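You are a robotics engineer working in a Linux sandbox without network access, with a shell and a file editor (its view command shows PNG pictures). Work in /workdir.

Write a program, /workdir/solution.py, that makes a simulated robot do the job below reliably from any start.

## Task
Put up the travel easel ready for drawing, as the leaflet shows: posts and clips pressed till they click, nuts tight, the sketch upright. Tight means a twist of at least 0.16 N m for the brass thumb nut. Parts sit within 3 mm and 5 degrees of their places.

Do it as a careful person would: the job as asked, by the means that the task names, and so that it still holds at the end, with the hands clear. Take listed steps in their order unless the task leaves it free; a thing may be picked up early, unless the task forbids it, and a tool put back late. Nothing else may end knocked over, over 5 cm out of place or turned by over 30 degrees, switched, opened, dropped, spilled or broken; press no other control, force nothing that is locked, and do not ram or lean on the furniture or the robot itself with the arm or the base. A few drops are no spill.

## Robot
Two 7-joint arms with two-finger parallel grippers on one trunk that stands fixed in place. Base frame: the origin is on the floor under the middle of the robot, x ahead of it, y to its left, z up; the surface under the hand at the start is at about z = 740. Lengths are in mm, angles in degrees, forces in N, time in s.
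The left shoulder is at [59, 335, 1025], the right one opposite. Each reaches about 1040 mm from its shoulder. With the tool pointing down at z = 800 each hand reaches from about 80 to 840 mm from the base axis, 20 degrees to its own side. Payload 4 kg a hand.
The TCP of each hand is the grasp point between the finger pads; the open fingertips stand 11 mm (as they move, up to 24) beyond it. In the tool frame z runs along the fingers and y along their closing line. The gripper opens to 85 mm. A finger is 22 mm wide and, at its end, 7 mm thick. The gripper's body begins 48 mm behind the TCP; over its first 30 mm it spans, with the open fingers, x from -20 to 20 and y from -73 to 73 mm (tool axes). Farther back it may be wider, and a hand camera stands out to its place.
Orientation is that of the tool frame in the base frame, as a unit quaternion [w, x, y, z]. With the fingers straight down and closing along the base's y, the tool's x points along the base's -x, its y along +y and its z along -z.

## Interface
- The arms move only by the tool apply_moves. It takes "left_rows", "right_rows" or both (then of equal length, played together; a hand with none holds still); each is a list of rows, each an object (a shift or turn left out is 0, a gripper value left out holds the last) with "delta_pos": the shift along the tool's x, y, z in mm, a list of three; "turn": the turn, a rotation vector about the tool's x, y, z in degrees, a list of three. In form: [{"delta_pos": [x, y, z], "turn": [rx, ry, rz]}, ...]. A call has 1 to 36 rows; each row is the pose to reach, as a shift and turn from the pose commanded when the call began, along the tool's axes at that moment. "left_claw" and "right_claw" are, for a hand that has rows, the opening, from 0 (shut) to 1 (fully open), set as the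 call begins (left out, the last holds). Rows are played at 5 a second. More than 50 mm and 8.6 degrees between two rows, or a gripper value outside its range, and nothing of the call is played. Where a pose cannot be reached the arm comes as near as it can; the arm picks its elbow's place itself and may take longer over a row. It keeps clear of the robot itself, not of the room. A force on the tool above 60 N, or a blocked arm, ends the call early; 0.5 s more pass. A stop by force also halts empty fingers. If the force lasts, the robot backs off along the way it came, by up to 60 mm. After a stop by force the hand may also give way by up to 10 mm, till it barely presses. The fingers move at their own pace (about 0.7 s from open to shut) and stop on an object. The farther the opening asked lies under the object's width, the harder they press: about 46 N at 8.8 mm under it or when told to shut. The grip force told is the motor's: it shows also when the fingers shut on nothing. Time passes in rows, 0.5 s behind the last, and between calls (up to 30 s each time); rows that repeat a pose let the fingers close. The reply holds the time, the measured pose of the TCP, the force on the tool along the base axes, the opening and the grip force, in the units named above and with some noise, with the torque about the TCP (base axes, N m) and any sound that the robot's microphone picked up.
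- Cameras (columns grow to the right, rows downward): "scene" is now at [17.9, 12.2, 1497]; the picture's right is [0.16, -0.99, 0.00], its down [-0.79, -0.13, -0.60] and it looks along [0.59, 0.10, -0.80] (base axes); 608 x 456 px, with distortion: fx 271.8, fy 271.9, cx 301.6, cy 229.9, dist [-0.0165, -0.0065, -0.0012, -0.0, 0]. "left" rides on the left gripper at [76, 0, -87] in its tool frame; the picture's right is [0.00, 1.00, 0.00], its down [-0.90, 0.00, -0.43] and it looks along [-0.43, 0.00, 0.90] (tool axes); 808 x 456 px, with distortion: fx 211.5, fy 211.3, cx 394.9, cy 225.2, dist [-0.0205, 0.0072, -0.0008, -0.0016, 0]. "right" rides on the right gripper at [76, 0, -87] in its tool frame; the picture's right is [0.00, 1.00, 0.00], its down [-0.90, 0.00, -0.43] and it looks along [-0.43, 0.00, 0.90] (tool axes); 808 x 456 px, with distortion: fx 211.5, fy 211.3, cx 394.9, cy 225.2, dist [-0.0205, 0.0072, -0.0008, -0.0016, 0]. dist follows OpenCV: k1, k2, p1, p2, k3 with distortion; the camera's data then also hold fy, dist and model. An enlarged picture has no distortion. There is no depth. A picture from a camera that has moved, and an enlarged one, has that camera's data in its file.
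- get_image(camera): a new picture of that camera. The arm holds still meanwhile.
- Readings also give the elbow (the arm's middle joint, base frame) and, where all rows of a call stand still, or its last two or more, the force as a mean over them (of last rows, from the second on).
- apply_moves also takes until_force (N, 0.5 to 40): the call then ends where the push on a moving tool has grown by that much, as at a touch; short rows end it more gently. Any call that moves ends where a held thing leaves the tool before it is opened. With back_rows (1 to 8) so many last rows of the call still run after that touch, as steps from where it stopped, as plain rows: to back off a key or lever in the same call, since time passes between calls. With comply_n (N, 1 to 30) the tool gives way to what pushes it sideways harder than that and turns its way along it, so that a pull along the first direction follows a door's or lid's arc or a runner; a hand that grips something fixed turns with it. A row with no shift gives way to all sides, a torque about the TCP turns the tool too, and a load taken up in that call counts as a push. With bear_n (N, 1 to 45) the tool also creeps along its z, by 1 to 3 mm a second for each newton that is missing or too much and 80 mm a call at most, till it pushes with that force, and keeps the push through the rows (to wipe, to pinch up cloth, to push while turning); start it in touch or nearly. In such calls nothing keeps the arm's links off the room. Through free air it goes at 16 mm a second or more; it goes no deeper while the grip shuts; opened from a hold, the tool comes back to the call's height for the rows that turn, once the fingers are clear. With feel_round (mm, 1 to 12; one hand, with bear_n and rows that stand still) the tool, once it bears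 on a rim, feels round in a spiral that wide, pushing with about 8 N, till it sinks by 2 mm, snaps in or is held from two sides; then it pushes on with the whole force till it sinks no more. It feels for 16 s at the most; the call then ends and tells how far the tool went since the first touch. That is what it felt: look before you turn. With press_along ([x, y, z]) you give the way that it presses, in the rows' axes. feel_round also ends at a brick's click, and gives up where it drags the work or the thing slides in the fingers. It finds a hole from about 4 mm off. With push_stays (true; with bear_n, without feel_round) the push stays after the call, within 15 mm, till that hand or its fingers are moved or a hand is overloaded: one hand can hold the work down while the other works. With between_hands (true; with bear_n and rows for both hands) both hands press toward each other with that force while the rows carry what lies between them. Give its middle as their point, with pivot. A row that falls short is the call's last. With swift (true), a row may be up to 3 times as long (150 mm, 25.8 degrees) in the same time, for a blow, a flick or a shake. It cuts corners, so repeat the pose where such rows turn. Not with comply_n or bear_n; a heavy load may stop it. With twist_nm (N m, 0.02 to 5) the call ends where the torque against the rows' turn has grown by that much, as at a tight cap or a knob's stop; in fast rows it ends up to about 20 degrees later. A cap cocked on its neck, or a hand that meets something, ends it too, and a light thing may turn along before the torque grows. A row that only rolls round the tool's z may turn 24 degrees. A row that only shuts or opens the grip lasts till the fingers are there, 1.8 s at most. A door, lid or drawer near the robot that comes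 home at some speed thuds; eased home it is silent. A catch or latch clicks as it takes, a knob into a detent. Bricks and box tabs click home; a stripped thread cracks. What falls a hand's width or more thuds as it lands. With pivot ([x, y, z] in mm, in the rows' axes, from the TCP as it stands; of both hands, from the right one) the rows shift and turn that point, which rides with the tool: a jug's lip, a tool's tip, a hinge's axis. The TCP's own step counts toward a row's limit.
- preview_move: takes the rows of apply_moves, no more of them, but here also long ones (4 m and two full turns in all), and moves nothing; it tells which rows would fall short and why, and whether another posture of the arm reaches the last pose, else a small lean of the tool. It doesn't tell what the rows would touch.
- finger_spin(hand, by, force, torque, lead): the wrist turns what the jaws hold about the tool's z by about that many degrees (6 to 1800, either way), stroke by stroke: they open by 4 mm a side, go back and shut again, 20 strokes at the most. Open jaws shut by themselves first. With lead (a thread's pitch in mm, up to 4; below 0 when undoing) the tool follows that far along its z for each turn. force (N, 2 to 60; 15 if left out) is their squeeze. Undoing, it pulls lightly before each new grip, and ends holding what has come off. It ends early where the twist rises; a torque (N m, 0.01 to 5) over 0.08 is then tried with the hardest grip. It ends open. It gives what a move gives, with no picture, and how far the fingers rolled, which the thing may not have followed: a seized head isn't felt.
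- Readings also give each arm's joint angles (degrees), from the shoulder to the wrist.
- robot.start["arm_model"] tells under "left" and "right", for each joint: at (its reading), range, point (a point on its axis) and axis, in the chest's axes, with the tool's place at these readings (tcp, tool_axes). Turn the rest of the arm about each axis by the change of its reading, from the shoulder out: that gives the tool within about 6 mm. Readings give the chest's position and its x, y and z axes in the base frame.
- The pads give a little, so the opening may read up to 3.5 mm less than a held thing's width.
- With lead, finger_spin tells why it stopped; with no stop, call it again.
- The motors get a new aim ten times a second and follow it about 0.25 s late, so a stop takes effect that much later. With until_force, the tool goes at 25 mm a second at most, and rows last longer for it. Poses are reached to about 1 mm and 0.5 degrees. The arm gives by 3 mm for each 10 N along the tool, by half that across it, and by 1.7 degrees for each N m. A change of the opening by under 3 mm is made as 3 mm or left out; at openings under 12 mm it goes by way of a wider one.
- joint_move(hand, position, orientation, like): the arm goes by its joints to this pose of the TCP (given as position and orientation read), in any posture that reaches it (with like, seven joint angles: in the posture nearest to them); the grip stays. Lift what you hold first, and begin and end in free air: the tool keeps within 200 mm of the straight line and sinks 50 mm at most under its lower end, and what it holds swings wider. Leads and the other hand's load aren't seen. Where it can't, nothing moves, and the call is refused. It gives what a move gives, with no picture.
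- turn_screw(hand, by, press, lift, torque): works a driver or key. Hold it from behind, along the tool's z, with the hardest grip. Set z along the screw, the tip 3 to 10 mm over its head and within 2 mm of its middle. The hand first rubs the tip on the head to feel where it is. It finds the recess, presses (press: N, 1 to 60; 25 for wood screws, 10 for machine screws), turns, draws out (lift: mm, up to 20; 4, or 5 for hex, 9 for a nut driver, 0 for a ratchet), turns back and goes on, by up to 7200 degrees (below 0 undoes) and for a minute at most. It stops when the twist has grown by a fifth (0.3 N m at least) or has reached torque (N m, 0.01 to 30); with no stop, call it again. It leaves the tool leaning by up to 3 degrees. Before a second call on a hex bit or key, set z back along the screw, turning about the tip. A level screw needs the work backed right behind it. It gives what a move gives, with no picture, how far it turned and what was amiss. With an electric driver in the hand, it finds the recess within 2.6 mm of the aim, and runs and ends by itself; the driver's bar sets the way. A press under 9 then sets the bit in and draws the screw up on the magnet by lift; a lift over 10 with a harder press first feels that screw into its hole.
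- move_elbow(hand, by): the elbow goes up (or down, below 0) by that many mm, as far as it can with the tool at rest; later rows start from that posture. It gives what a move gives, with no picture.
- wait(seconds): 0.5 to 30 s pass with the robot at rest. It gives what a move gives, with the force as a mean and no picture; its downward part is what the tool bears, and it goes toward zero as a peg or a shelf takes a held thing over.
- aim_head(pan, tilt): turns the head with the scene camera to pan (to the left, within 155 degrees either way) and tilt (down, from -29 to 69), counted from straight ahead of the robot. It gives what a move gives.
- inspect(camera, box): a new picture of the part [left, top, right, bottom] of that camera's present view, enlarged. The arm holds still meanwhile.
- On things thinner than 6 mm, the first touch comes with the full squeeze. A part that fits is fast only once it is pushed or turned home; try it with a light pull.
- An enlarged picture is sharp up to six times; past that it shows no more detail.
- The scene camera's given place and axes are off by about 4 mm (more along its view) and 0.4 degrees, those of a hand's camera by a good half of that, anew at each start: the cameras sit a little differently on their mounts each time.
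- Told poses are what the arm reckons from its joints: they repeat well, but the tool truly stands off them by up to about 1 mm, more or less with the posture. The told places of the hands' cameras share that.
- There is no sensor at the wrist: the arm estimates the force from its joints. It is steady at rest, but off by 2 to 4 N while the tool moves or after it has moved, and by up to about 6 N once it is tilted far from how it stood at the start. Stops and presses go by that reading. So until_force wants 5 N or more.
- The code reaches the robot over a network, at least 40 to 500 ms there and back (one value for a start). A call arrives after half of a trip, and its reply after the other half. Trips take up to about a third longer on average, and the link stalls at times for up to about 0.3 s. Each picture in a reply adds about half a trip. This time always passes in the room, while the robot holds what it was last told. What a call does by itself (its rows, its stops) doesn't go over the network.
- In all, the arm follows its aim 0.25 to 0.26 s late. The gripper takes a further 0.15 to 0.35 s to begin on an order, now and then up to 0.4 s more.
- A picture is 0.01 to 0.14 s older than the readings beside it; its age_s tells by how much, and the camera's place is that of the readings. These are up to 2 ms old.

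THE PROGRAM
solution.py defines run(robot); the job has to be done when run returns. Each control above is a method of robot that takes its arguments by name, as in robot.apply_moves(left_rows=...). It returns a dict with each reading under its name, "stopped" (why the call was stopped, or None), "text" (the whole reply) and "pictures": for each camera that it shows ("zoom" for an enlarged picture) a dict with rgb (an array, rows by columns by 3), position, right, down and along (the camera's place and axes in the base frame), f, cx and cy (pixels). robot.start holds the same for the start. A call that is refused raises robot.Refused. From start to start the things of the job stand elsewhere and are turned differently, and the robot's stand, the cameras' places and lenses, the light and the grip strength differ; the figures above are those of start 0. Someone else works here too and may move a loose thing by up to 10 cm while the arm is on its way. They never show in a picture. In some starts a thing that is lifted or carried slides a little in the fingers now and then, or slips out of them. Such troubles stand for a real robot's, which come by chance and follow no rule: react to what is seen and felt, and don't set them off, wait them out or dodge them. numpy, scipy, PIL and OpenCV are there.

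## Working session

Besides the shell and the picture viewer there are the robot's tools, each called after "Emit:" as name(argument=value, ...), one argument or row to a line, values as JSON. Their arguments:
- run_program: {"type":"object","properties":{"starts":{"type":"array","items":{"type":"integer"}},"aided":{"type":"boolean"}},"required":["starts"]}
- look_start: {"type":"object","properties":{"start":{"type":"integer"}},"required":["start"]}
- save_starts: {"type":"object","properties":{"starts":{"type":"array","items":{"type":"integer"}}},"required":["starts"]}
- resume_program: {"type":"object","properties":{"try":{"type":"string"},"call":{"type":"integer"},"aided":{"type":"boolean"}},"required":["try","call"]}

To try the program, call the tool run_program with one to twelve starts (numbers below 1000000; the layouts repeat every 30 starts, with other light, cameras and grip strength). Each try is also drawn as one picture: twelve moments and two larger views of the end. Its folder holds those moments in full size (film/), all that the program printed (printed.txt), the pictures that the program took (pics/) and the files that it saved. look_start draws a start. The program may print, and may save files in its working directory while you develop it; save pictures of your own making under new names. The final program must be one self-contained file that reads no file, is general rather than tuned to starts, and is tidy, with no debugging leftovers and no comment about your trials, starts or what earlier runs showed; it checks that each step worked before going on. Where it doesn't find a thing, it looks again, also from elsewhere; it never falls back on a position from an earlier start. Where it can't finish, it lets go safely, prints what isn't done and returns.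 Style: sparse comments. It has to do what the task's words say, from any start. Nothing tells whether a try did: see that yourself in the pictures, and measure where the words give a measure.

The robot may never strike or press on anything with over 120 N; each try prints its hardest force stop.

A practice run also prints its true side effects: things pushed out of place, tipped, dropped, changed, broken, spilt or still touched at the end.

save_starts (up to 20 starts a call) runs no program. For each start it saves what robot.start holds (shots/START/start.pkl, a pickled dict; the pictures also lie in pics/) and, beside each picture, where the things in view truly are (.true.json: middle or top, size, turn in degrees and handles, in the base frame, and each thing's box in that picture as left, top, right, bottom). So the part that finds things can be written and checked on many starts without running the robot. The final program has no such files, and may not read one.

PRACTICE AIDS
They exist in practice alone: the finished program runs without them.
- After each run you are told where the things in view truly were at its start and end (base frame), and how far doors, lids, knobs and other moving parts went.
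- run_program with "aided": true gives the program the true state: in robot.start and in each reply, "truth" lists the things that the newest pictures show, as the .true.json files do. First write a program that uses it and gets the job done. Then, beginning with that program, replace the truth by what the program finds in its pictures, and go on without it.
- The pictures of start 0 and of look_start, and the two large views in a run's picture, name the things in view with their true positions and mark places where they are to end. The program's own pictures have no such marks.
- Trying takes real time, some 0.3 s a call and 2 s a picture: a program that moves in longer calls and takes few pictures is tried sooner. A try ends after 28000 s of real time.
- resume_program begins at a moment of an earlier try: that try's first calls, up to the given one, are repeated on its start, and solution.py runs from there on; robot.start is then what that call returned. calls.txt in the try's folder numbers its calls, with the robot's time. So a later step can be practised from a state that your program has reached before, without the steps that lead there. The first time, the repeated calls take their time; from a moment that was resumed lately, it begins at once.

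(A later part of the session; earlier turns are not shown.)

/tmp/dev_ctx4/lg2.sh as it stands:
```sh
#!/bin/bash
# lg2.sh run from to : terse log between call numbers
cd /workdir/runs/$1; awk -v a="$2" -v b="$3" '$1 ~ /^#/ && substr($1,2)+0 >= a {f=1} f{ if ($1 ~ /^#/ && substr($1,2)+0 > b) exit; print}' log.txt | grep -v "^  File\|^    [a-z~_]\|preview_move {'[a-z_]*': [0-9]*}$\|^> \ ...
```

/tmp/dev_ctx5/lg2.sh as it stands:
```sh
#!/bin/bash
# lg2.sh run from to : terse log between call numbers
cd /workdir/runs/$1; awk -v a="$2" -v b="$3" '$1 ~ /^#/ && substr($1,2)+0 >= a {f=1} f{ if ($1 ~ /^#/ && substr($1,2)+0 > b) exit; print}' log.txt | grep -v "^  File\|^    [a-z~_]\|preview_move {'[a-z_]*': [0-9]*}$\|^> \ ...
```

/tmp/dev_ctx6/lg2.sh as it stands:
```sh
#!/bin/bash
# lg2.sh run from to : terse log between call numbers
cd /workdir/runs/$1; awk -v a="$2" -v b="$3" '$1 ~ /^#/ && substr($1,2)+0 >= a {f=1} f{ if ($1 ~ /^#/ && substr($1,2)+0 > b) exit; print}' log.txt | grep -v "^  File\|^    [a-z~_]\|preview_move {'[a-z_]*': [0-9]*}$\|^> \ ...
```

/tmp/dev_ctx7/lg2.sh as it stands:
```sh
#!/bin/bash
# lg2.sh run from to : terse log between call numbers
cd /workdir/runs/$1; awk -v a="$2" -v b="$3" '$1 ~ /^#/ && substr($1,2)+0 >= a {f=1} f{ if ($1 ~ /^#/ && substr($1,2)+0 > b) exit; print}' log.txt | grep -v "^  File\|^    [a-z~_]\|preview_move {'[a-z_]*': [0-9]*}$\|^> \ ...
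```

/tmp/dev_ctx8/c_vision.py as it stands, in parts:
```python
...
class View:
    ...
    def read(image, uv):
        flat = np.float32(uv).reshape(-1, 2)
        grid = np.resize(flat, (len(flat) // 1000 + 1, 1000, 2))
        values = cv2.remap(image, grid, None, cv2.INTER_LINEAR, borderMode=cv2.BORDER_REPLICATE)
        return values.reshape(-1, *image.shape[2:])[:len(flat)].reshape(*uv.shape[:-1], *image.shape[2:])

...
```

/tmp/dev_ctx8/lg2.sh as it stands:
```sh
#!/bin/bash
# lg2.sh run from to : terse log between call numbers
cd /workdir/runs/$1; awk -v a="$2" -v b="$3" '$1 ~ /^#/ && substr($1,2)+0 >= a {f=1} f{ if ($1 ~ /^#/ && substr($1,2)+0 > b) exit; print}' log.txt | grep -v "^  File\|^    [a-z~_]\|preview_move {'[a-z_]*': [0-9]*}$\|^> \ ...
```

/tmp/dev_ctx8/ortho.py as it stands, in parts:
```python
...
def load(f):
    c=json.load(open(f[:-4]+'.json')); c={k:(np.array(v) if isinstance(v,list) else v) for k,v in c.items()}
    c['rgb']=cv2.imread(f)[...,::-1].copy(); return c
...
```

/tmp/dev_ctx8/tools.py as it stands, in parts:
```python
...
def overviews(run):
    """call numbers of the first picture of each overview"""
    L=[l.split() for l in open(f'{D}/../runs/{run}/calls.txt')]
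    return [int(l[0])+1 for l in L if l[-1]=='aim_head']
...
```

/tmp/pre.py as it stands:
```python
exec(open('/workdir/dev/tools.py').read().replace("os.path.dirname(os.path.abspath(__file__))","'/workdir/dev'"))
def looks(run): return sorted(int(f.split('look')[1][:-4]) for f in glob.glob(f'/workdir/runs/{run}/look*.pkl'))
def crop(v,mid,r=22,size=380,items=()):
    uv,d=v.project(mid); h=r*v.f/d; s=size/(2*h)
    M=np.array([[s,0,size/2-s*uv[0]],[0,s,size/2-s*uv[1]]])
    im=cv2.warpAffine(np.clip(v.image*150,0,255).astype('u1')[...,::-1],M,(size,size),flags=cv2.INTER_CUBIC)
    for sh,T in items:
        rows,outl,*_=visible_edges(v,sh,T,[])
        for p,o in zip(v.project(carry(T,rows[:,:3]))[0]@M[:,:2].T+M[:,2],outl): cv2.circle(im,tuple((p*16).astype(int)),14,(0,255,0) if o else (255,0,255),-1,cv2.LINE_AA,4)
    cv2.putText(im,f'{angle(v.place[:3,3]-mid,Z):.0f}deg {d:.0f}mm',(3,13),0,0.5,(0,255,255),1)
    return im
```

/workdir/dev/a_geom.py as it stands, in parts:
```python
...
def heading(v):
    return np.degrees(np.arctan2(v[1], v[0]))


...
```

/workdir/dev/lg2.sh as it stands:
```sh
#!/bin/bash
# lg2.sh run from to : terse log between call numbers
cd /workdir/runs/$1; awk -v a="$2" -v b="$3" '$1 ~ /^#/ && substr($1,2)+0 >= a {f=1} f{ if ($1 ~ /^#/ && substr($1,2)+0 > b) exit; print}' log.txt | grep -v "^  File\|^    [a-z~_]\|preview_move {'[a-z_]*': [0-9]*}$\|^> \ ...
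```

```bash
cd /workdir/dev; ./lg2.sh 027_start32 878 925 210 | grep -v "^#.*L[0-9]*} p\|^#.*R[0-9]*} p" | head -50; echo; ./lg2.sh 027_start31 408 440 210 | grep -v "^#.*L[0-9]*} p\|^#.*R[0-9]*} p" | head -30
```

```text
#878 {R1, claw: 0.0} p[399.3,8.1,890.6] F[1.2,0.0,-0.5] w0.0 g36.8
DROP pencil [400.   8. 869.]
RESULT 1 pencil #847 [426  11 757] up[ 1 -1 10] ok 
=== lab pencil 2 call 878 real 2087
> find_lost 
> survey 
> send_home right
#880 {R21, claw: 1.0} p[397.6,-570.5,1028.3] F[-0.9,2.1,-0.7] w85.3 g0.1
#882 {R2, claw: 1.0} p[400.5,-570.0,1030.0] F[-0.3,2.8,1.3] w85.3 g0.0
#883 aim_head {pan: 4, tilt: 53}
#891 {L21, claw: 1.0} p[361.7,-19.6,949.6] F[1.0,1.5,-1.2] w85.3 g0.0
#893 {L2, claw: 1.0} p[361.7,-19.7,952.9] F[0.5,0.0,-1.3] w85.3 g0.0
TRUTH [(895, [[411.0, 9.0, 744.0, -83.0]])] est [411.  10. 743.]
plan pencil at [411.  10. 743.] up [  0   0 100] cost 1.6 0.3s [(0, 6, R, 0, 0.8, 0.8)]
> take right pencil   
> send_home left
#897 {L21, claw: 1.0} p[400.1,569.5,1031.2] F[0.7,1.7,-0.2] w85.3 g0.1
#898 {L2, claw: 1.0} p[400.2,570.1,1030.0] F[1.0,0.6,0.9] w85.3 g0.0
#900 {R21, claw: 1.0} p[404.5,73.5,834.9] F[-0.4,0.4,1.9] w85.3 g0.1
#902 {R2, claw: 1.0} p[402.0,72.8,836.1] F[0.8,0.1,4.6] w85.3 g0.0
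#904 {R5, claw: 0.2} p[402.7,75.5,797.5] F[0.3,0.8,4.2] w17.7 g0.0
#905 {R13, until_force: 9} p[402.9,75.7,766.1] F[0.7,-0.2,2.8] w17.7 g0.0
feel left 0.1
#906 {R1, claw: 0.0} p[403.3,76.9,770.4] F[0.5,1.0,8.1] w0.0 g35.9
#907 {R1, claw: 0.2} p[403.1,76.6,770.5] F[0.6,-0.3,1.0] w16.7 g0.0
! take: the pencil did not come between the fingers
fits 0.80/0.89 0.80/0.89 0.89/0.88 0.74/0.88 0.80/0.89 0.89/0.88 0.65/0.74 0.65/0.74 0.66/0.82 0.60/0.77 0.65/0.74 0.63/0.80 0.80/0.89 0.80/0.89
> find_lost 
> survey 
> send_home right
#911 {R21, claw: 1.0} p[402.3,-569.6,1031.5] F[-0.6,1.0,0.3] w85.3 g0.1
#913 {R2, claw: 1.0} p[400.1,-570.0,1030.1] F[0.7,1.2,0.7] w85.3 g0.1
#914 aim_head {pan: 4, tilt: 53}
#922 {L21, claw: 1.0} p[361.0,-21.0,954.0] F[0.2,0.8,-1.0] w85.3 g0.0
#923 {L2, claw: 1.0} p[361.5,-20.5,956.4] F[-0.2,0.8,-1.3] w85.3 g0.1
TRUTH [(925, [[412.0, 9.0, 744.0, -83.0]])] est [412.  12. 743.]
plan pencil at [412.  12. 743.] up [  0   0 100] cost 1.6 0.3s [(1, 10, R, 0, 0.8, 0.8)]
> take right pencil   
> send_home left

#408 {L1, claw: 0.0} p[476.1,113.8,878.1] F[-1.4,-0.4,-4.1] w0.0 g33.2
DROP pencil [491. 176. 849.]
RESULT 1 pencil #383 [514 140 743] up[ 0  0 10] ok 
=== lab pencil 2 call 408 real 736
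> find_lost 
> survey 
> send_home left
#410 {L17, claw: 1.0} p[400.2,570.3,1028.0] F[-1.2,-0.9,-1.4] w85.3 g0.1
#411 aim_head {pan: 4, tilt: 53}
#419 {L19, claw: 1.0} p[469.7,117.9,956.5] F[-1.5,0.3,-2.1] w85.3 g0.0
TRUTH [(421, [[495.0, 163.0, 756.0, -104.0]])] est [494. 163. 761.]
plan pencil at [494. 163. 761.] up [  6   0 100] cost 0.9 2.7s [(0, 6, L, 0, 0.7, 0.2)]
> take left pencil   
#423 {L21, claw: 1.0} p[490.8,158.5,873.3] F[-0.6,-0.1,-1.1] w85.3 g0.0
#424 {L7, claw: 1.0} p[495.4,168.2,853.2] F[0.5,-0.8,-1.3] w85.3 g0.0
#426 {L5, claw: 0.2} p[495.8,163.4,811.8] F[0.1,-1.1,0.3] w16.4 g0.0
#427 {L12, until_force: 9} p[495.4,162.9,781.0] F[-0.9,-0.6,0.2] w16.4 g0.1
feel left 0.3
#428 {L1, claw: 0.0} p[496.3,162.4,783.6] F[-0.7,-0.3,3.8] w0.0 g31.8
#429 {L1, claw: 0.2} p[496.3,162.5,783.7] F[-0.9,-0.3,-1.1] w16.8 g0.1
! take: the pencil did not come between the fingers
fits 0.85/0.76 0.84/0.75 0.65/0.73 0.78/0.74 0.85/0.76 0.65/0.76 0.66/0.62 0.67/0.64 0.69/0.69 0.62/0.67 0.70/0.69 0.76/0.71 0.78/0.73 0.85/0.75
> find_lost 
> survey 
> send_home left
#432 {L14, claw: 1.0} p[399.8,569.7,1031.6] F[-0.4,-1.7,-0.2] w85.3 g0.0
#433 joint_move {hand: left, position: [400.0, 570.0, 1030.0], orientation: [0.0, 1.0, 0.08, -0.0], like: [-35, 20, 0, 88, 0, 72, 26]} p[399.6,570.3,1030.0] F[-0.1,0.0,-1.1] w85.3 g0.1
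#434 aim_head {pan: 4, tilt: 53}
```

```bash
cd /workdir/dev; grep -n "^=== lab\|^> drag\|^! \|     easel \|STOP" ../runs/027_start31/log.txt | grep -v "changed by as much" | cut -c1-170 | awk 'NR>18' | head -70
```

```text
664:=== lab short post 1 call 524 real 884
677:> drag short post
723:=== lab short post 2 call 577 real 981
736:> drag short post
780:     easel [645.1 143.8 740. ] r[  0.   -0.  -82.6]
818:=== lab clip 0 call 648 real 1111
873:=== lab clip 1 call 682 real 1158
935:=== lab clip 2 call 728 real 1243
1046:=== lab clip 3 call 806 real 1413
1106:=== lab clip 4 call 851 real 1492
1118:> drag clip
1138:> drag clip
1224:=== lab rail 0 call 946 real 1681
1246:=== lab rail 1 call 958 real 1695
1285:=== lab arm 0 call 990 real 1745
1310:=== lab arm 1 call 1004 real 1761
1324:> drag arm
1420:=== lab arm 2 call 1089 real 1911
1463:=== lab eraser 0 call 1122 real 1993
1489:=== lab eraser 1 call 1137 real 2008
1521:=== lab eraser 2 call 1164 real 2035
1563:=== lab ledge 0 call 1196 real 2066
1611:=== lab ledge 1 call 1224 real 2104
1677:   #1260 apply_moves {'left_rows': 5} t2224 p[632.0,364.1,800.7] F[0.6,-0.6,-0.9] w3.1 g1.6 j[-9,40,-5,112,-4,-2,11] STOP stopped in row 5 (left hand): the held thin
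1678:! take: the ledge slipped out
1716:=== lab tall post 0 call 1288 real 2192
1741:=== lab tall post 1 call 1302 real 2209
1771:=== lab tall post 2 call 1327 real 2241
1805:     easel [609.2  36.7 740. ] r[ 0.   0.1 14.2]
1813:     easel [607.5  35.6 740.1] r[ 0.   0.1 14.4]
1821:     easel [607.2  35.6 739.7] r[ 0.1 -0.  14.4]
1825:   #1360 apply_moves {'left_rows': 6, 'bear_n': 10.4, 'press_along': [-0.84, -0.01, 0.54], 'feel_round': 4} t2406 p[701.4,145.0,842.8] F[-1.7,0.2,-2.2] w19.9 g41.1 j
1835:     easel [609.3  28.3 740.3] r[-0.1  0.  16.3]
1843:     easel [608.3  28.6 740.2] r[-0.   0.  16.2]
1847:   #1369 apply_moves {'left_rows': 6, 'bear_n': 8.4, 'press_along': [-0.84, 0.0, 0.54], 'feel_round': 4} t2424 p[700.1,145.1,835.0] F[0.5,-0.1,0.7] w19.9 g41.2 j[-34
```

View /workdir/runs/027_start31/film.png

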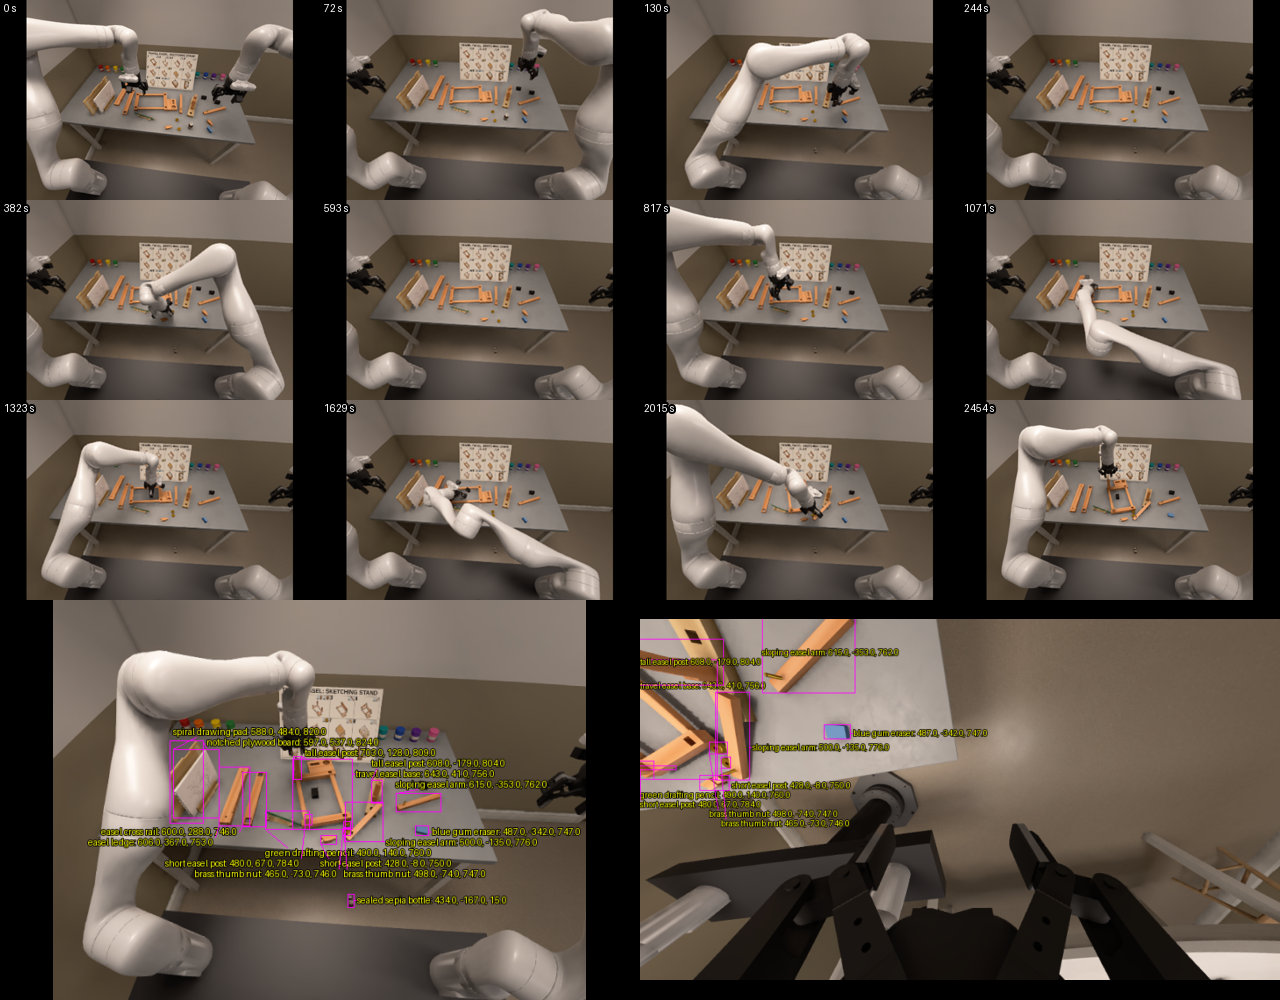

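```bash
cd /workdir/dev; cat > /tmp/q.py <<'EOF'
exec(open('/tmp/pre.py').read())
run='027_start31'
prev=None
for n in looks(run):
    s=pickle.load(open(f'/workdir/runs/{run}/look{n}.pkl','rb')); T=s['things'][0][1]
    cur=None if T is None else (T[:2,3].round(-1).tolist(),round(heading(T[:3,0])/5)*5)
    if cur!=prev: print(n,cur)
    prev=cur
print(overviews(run))
EOF
python /tmp/q.py; ./lg2.sh 027_start31 851 946 200 | grep -v "fits\|preview" | cut -c1-170 | head -90
```

```text
19 ([640.0, 150.0], -85)
22 ([650.0, 140.0], -85)
970 ([610.0, 40.0], 15)
1366 ([610.0, 30.0], 15)
[11, 47, 75, 110, 168, 236, 269, 339, 387, 412, 435, 456, 478, 528, 550, 581, 605, 687, 732, 811, 855, 875, 896, 962, 1009, 1031, 1093, 1142, 1168, 1229, 1248, 1264, 1306, 1331]
#851 {L1, claw: 0.0} p[687.0,49.0,934.3] F[-0.5,0.9,-1.2] w0.0 g31.3
DROP clip [687.  66. 914.]
RESULT 3 clip #806 [529 -21 753] up[  0 -10   0] ok 
=== lab clip 4 call 851 real 1492
> find_lost 
> survey 
> send_home left
#853 {L18, claw: 1.0} p[399.0,570.1,1028.8] F[-0.5,-0.4,-1.5] w85.3 g0.0
#854 aim_head {pan: 4, tilt: 53}
#862 {L16, claw: 1.0} p[695.1,128.9,970.8] F[0.2,0.4,-1.2] w85.3 g0.1
TRUTH [] est [696. 139. 751.]
plan clip at [696. 139. 751.] up [  0 -10 100] cost inf 0.7s []
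plan clip at [696. 139. 751.] up [  0 -10 100] cost inf 2.4s []
> drag clip
#866 {L15, claw: 0.0} p[681.6,119.8,859.9] F[0.3,0.4,-1.2] w0.0 g33.0
#867 {L4} p[696.2,127.3,799.7] F[0.8,-1.5,-1.8] w0.0 g32.8
#868 {L9, until_force: 6} p[697.8,127.9,790.9] F[0.4,-0.7,0.9] w0.0 g33.0 STOP  7 (left hand): touch; the commanded pose now lies on the rows line, as far along as the to
feel left 6.9
#869 {L23, bear_n: 5.2, press_along: [0.26, 0.0, 0.97]} p[649.1,79.4,766.6] F[1.2,2.0,2.0] w0.0 g33.1
#870 {L6} p[632.7,69.4,833.4] F[0.2,0.8,-1.0] w0.0 g33.5
> find_lost 
> survey 
> send_home left
#872 {L21, claw: 1.0} p[399.7,570.9,1030.0] F[-0.1,-1.4,-1.4] w85.3 g0.0
#873 {L2, claw: 1.0} p[399.7,569.6,1029.8] F[0.0,-0.7,-1.1] w85.3 g0.0
#874 aim_head {pan: 4, tilt: 53}
#882 {L17, claw: 1.0} p[739.2,98.3,965.8] F[-1.1,0.5,-1.8] w85.3 g0.1
TRUTH [] est [694. 132. 751.]
plan clip at [694. 132. 751.] up [   0  -10 -100] cost inf 0.7s []
plan clip at [694. 132. 751.] up [   0  -10 -100] cost inf 2.6s []
> drag clip
#886 {L18, claw: 0.0} p[679.7,112.6,859.4] F[-0.5,-2.0,-0.1] w0.0 g32.4
#887 {L4} p[693.7,119.3,799.5] F[-0.2,-0.5,-0.4] w0.0 g32.4
#888 {L9, until_force: 6} p[694.7,119.8,790.9] F[-0.2,-0.1,1.8] w0.0 g32.2 STOP  7 (left hand): touch; the commanded pose now lies on the rows line, as far along as the t
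feel left 7.0
#889 {L23, bear_n: 6.6, press_along: [0.26, -0.0, 0.97]} p[647.4,168.0,766.7] F[2.9,-5.1,4.7] w0.0 g32.2
#890 {L6} p[629.5,161.2,829.2] F[0.6,-0.4,-2.0] w0.0 g32.8
#891 {L2} p[631.1,159.0,834.8] F[0.1,-0.8,-1.2] w0.0 g32.2
> find_lost 
> survey 
> send_home left
#893 {L21, claw: 1.0} p[398.8,570.8,1028.5] F[0.7,0.3,-1.8] w85.3 g0.1
#894 {L2, claw: 1.0} p[400.3,569.5,1029.5] F[0.3,1.0,-2.2] w85.3 g0.0
#895 aim_head {pan: 4, tilt: 53}
#903 {L17, claw: 1.0} p[739.1,111.2,961.1] F[-1.1,-0.8,-0.9] w85.3 g0.1
#904 {L2} p[739.2,110.1,963.7] F[-0.5,-0.7,-1.1] w85.3 g0.0
TRUTH [] est [694. 136. 751.]
plan clip at [694. 136. 751.] up [   0  -10 -100] cost 8.3 0.7s [(0, 5, R, 60, 2.6, 2.0), (5, 3, L, 90, 0.0, 0.2)]
> take right clip   
> send_home left
#908 {L17, claw: 1.0} p[400.8,571.8,1027.8] F[-0.1,-0.4,-1.6] w85.3 g0.1
#909 {L2} p[399.9,569.5,1030.0] F[0.0,0.0,-2.0] w85.3 g0.1
#911 {R21, claw: 1.0} p[598.4,54.7,855.0] F[-2.4,0.4,0.4] w85.3 g0.1
#912 {R5, claw: 1.0} p[634.8,163.8,825.8] F[-1.8,1.0,-1.3] w85.3 g0.0
took False 
plan clip at [694. 135. 751.] up [   0  -10 -100] cost 9.6 0.7s [(0, 257, R, 45, 3.5, 2.4), (257, 3, L, 90, 0.0, 0.2)]
> take right clip   
#915 {R4, claw: 1.0} p[623.2,174.0,810.3] F[-2.5,0.8,0.3] w85.3 g0.0
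#917 {R5, claw: 0.59} p[648.7,161.5,786.6] F[-1.4,2.7,0.7] w50.0 g0.0
#918 {R13, until_force: 9} p[671.6,150.2,767.2] F[-2.5,2.5,0.1] w50.0 g0.0
feel left 0.3
#919 {R1, claw: 0.0} p[671.6,150.4,767.7] F[-0.6,2.5,3.4] w40.7 g41.6
#920 {R5} p[672.1,149.9,801.8] F[-3.2,2.4,-1.4] w40.7 g40.5
took True [-4.5  1.5 23.2] r[-44.5 -26.6  89.3]
> lay_down right 
#922 {R21} p[638.3,72.9,847.5] F[1.7,0.0,1.1] w40.3 g40.2
#923 {R4} p[637.9,73.9,781.4] F[1.8,0.6,1.1] w40.3 g40.9
held [-6.4  1.4 32.7] r[-39.4 -22.3  91. ]
#925 {R2} p[639.8,69.5,784.9] F[1.6,-0.8,2.0] w40.3 g40.7
#926 {R8, until_force: 6} p[639.8,71.5,776.0] F[0.6,0.2,2.0] w40.3 g41.2
feel left 0.3
#927 {R1, claw: 0.59} p[639.9,71.6,776.4] F[0.3,-0.1,2.2] w50.0 g0.1
#928 {R6} p[654.5,22.6,824.7] F[0.3,-0.2,3.0] w50.0 g0.0
plan clip at [635. 101. 751.] up [   0  -10 -100] cost 0.2 0.6s [(0, 3, L, 90, 0.0, 0.2)]
> take left clip   
> send_home right
#930 {R21, claw: 1.0} p[401.1,-570.1,1029.6] F[-1.6,1.1,0.8] w84.8 g0.0
#931 joint_move {hand: right, position: [400.0, -570.0, 1030.0], orientation: [-0.0, 1.0, -0.08, -0.0], like: [-35, 20, 0, 88, 0, 72, 26]} p[400.3,-570.3,1029.9] F[-1.3,0
#933 {L17, claw: 1.0} p[635.0,77.2,843.9] F[-1.5,0.0,-0.1] w85.3 g0.1
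#935 {L5, claw: 0.59} p[637.5,83.4,804.1] F[0.0,-0.3,-0.1] w50.4 g0.0
#936 {L13, until_force: 9} p[636.7,84.9,773.0] F[-0.1,-0.9,0.6] w50.4 g0.0
feel left 0.6
#937 {L1, claw: 0.0} p[636.8,84.8,773.1] F[-0.1,-1.0,0.5] w39.9 g40.9
#938 {L5} p[636.4,85.3,807.2] F[-0.3,-1.5,-3.0] w39.9 g40.7
took True [-3.3  0.  23.9] r[ -0.1  -0.1 -89.8]
held [-3.2  0.1 22.7] r[  0.1  -0.2 -90. ]
> lay_down left  
#941 {L3} p[637.5,85.3,806.9] F[-1.0,-1.0,-2.6] w39.9 g40.1
held [-3.   0.2 22.3] r[ -0.6   0.5 -90. ]
#943 {L2} p[636.5,84.5,802.1] F[-0.7,-0.7,-0.9] w39.9 g40.3
```

```bash
cd /workdir/dev; ls; wc -l *.py | tail -40; ls /workdir; ls /workdir/runs 2>/dev/null | tail -5
```

```text
a_geom.py
b_models.py
build.py
c_vision.py
checks.py
clips.py
d_search.py
dry.py
dry30.py
e_robot.py
ed.py
f_table.py
g_plan.py
h_job.py
i_steps.py
k1.py
lab.py
lg.sh
lg2.sh
m1.py
m2.py
m3.py
m4.py
m5.py
m6.py
margin.py
mc.py
metro.py
mont.py
ortho.py
p1.py
p2.py
p3.py
plib.py
probe_lib.py
s1.py
sabotage.py
slips.py
t1.py
t2.py
t3.py
t4.py
t5.py
t6.py
t7.py
t8.py
tools.py
truth.py
y_extra.py
z_trace.py
   189 e_robot.py
     4 ed.py
   257 f_table.py
   154 g_plan.py
   326 h_job.py
   260 i_steps.py
    26 k1.py
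    64 lab.py
    23 m1.py
    40 m2.py
    14 m3.py
    17 m4.py
    55 m5.py
    23 m6.py
    23 margin.py
    38 mc.py
    52 metro.py
    15 mont.py
    24 ortho.py
    11 p1.py
    35 p2.py
    32 p3.py
    59 plib.py
    52 probe_lib.py
    14 s1.py
    34 sabotage.py
    12 slips.py
    21 t1.py
    19 t2.py
    13 t3.py
    14 t4.py
    26 t5.py
    16 t6.py
    15 t7.py
    30 t8.py
    68 tools.py
    35 truth.py
    66 y_extra.py
   144 z_trace.py
  3262 total
dev
pics
runs
shots
solution.py
start0
026_start34
027_start31
027_start32
027_start33
027_start34
```

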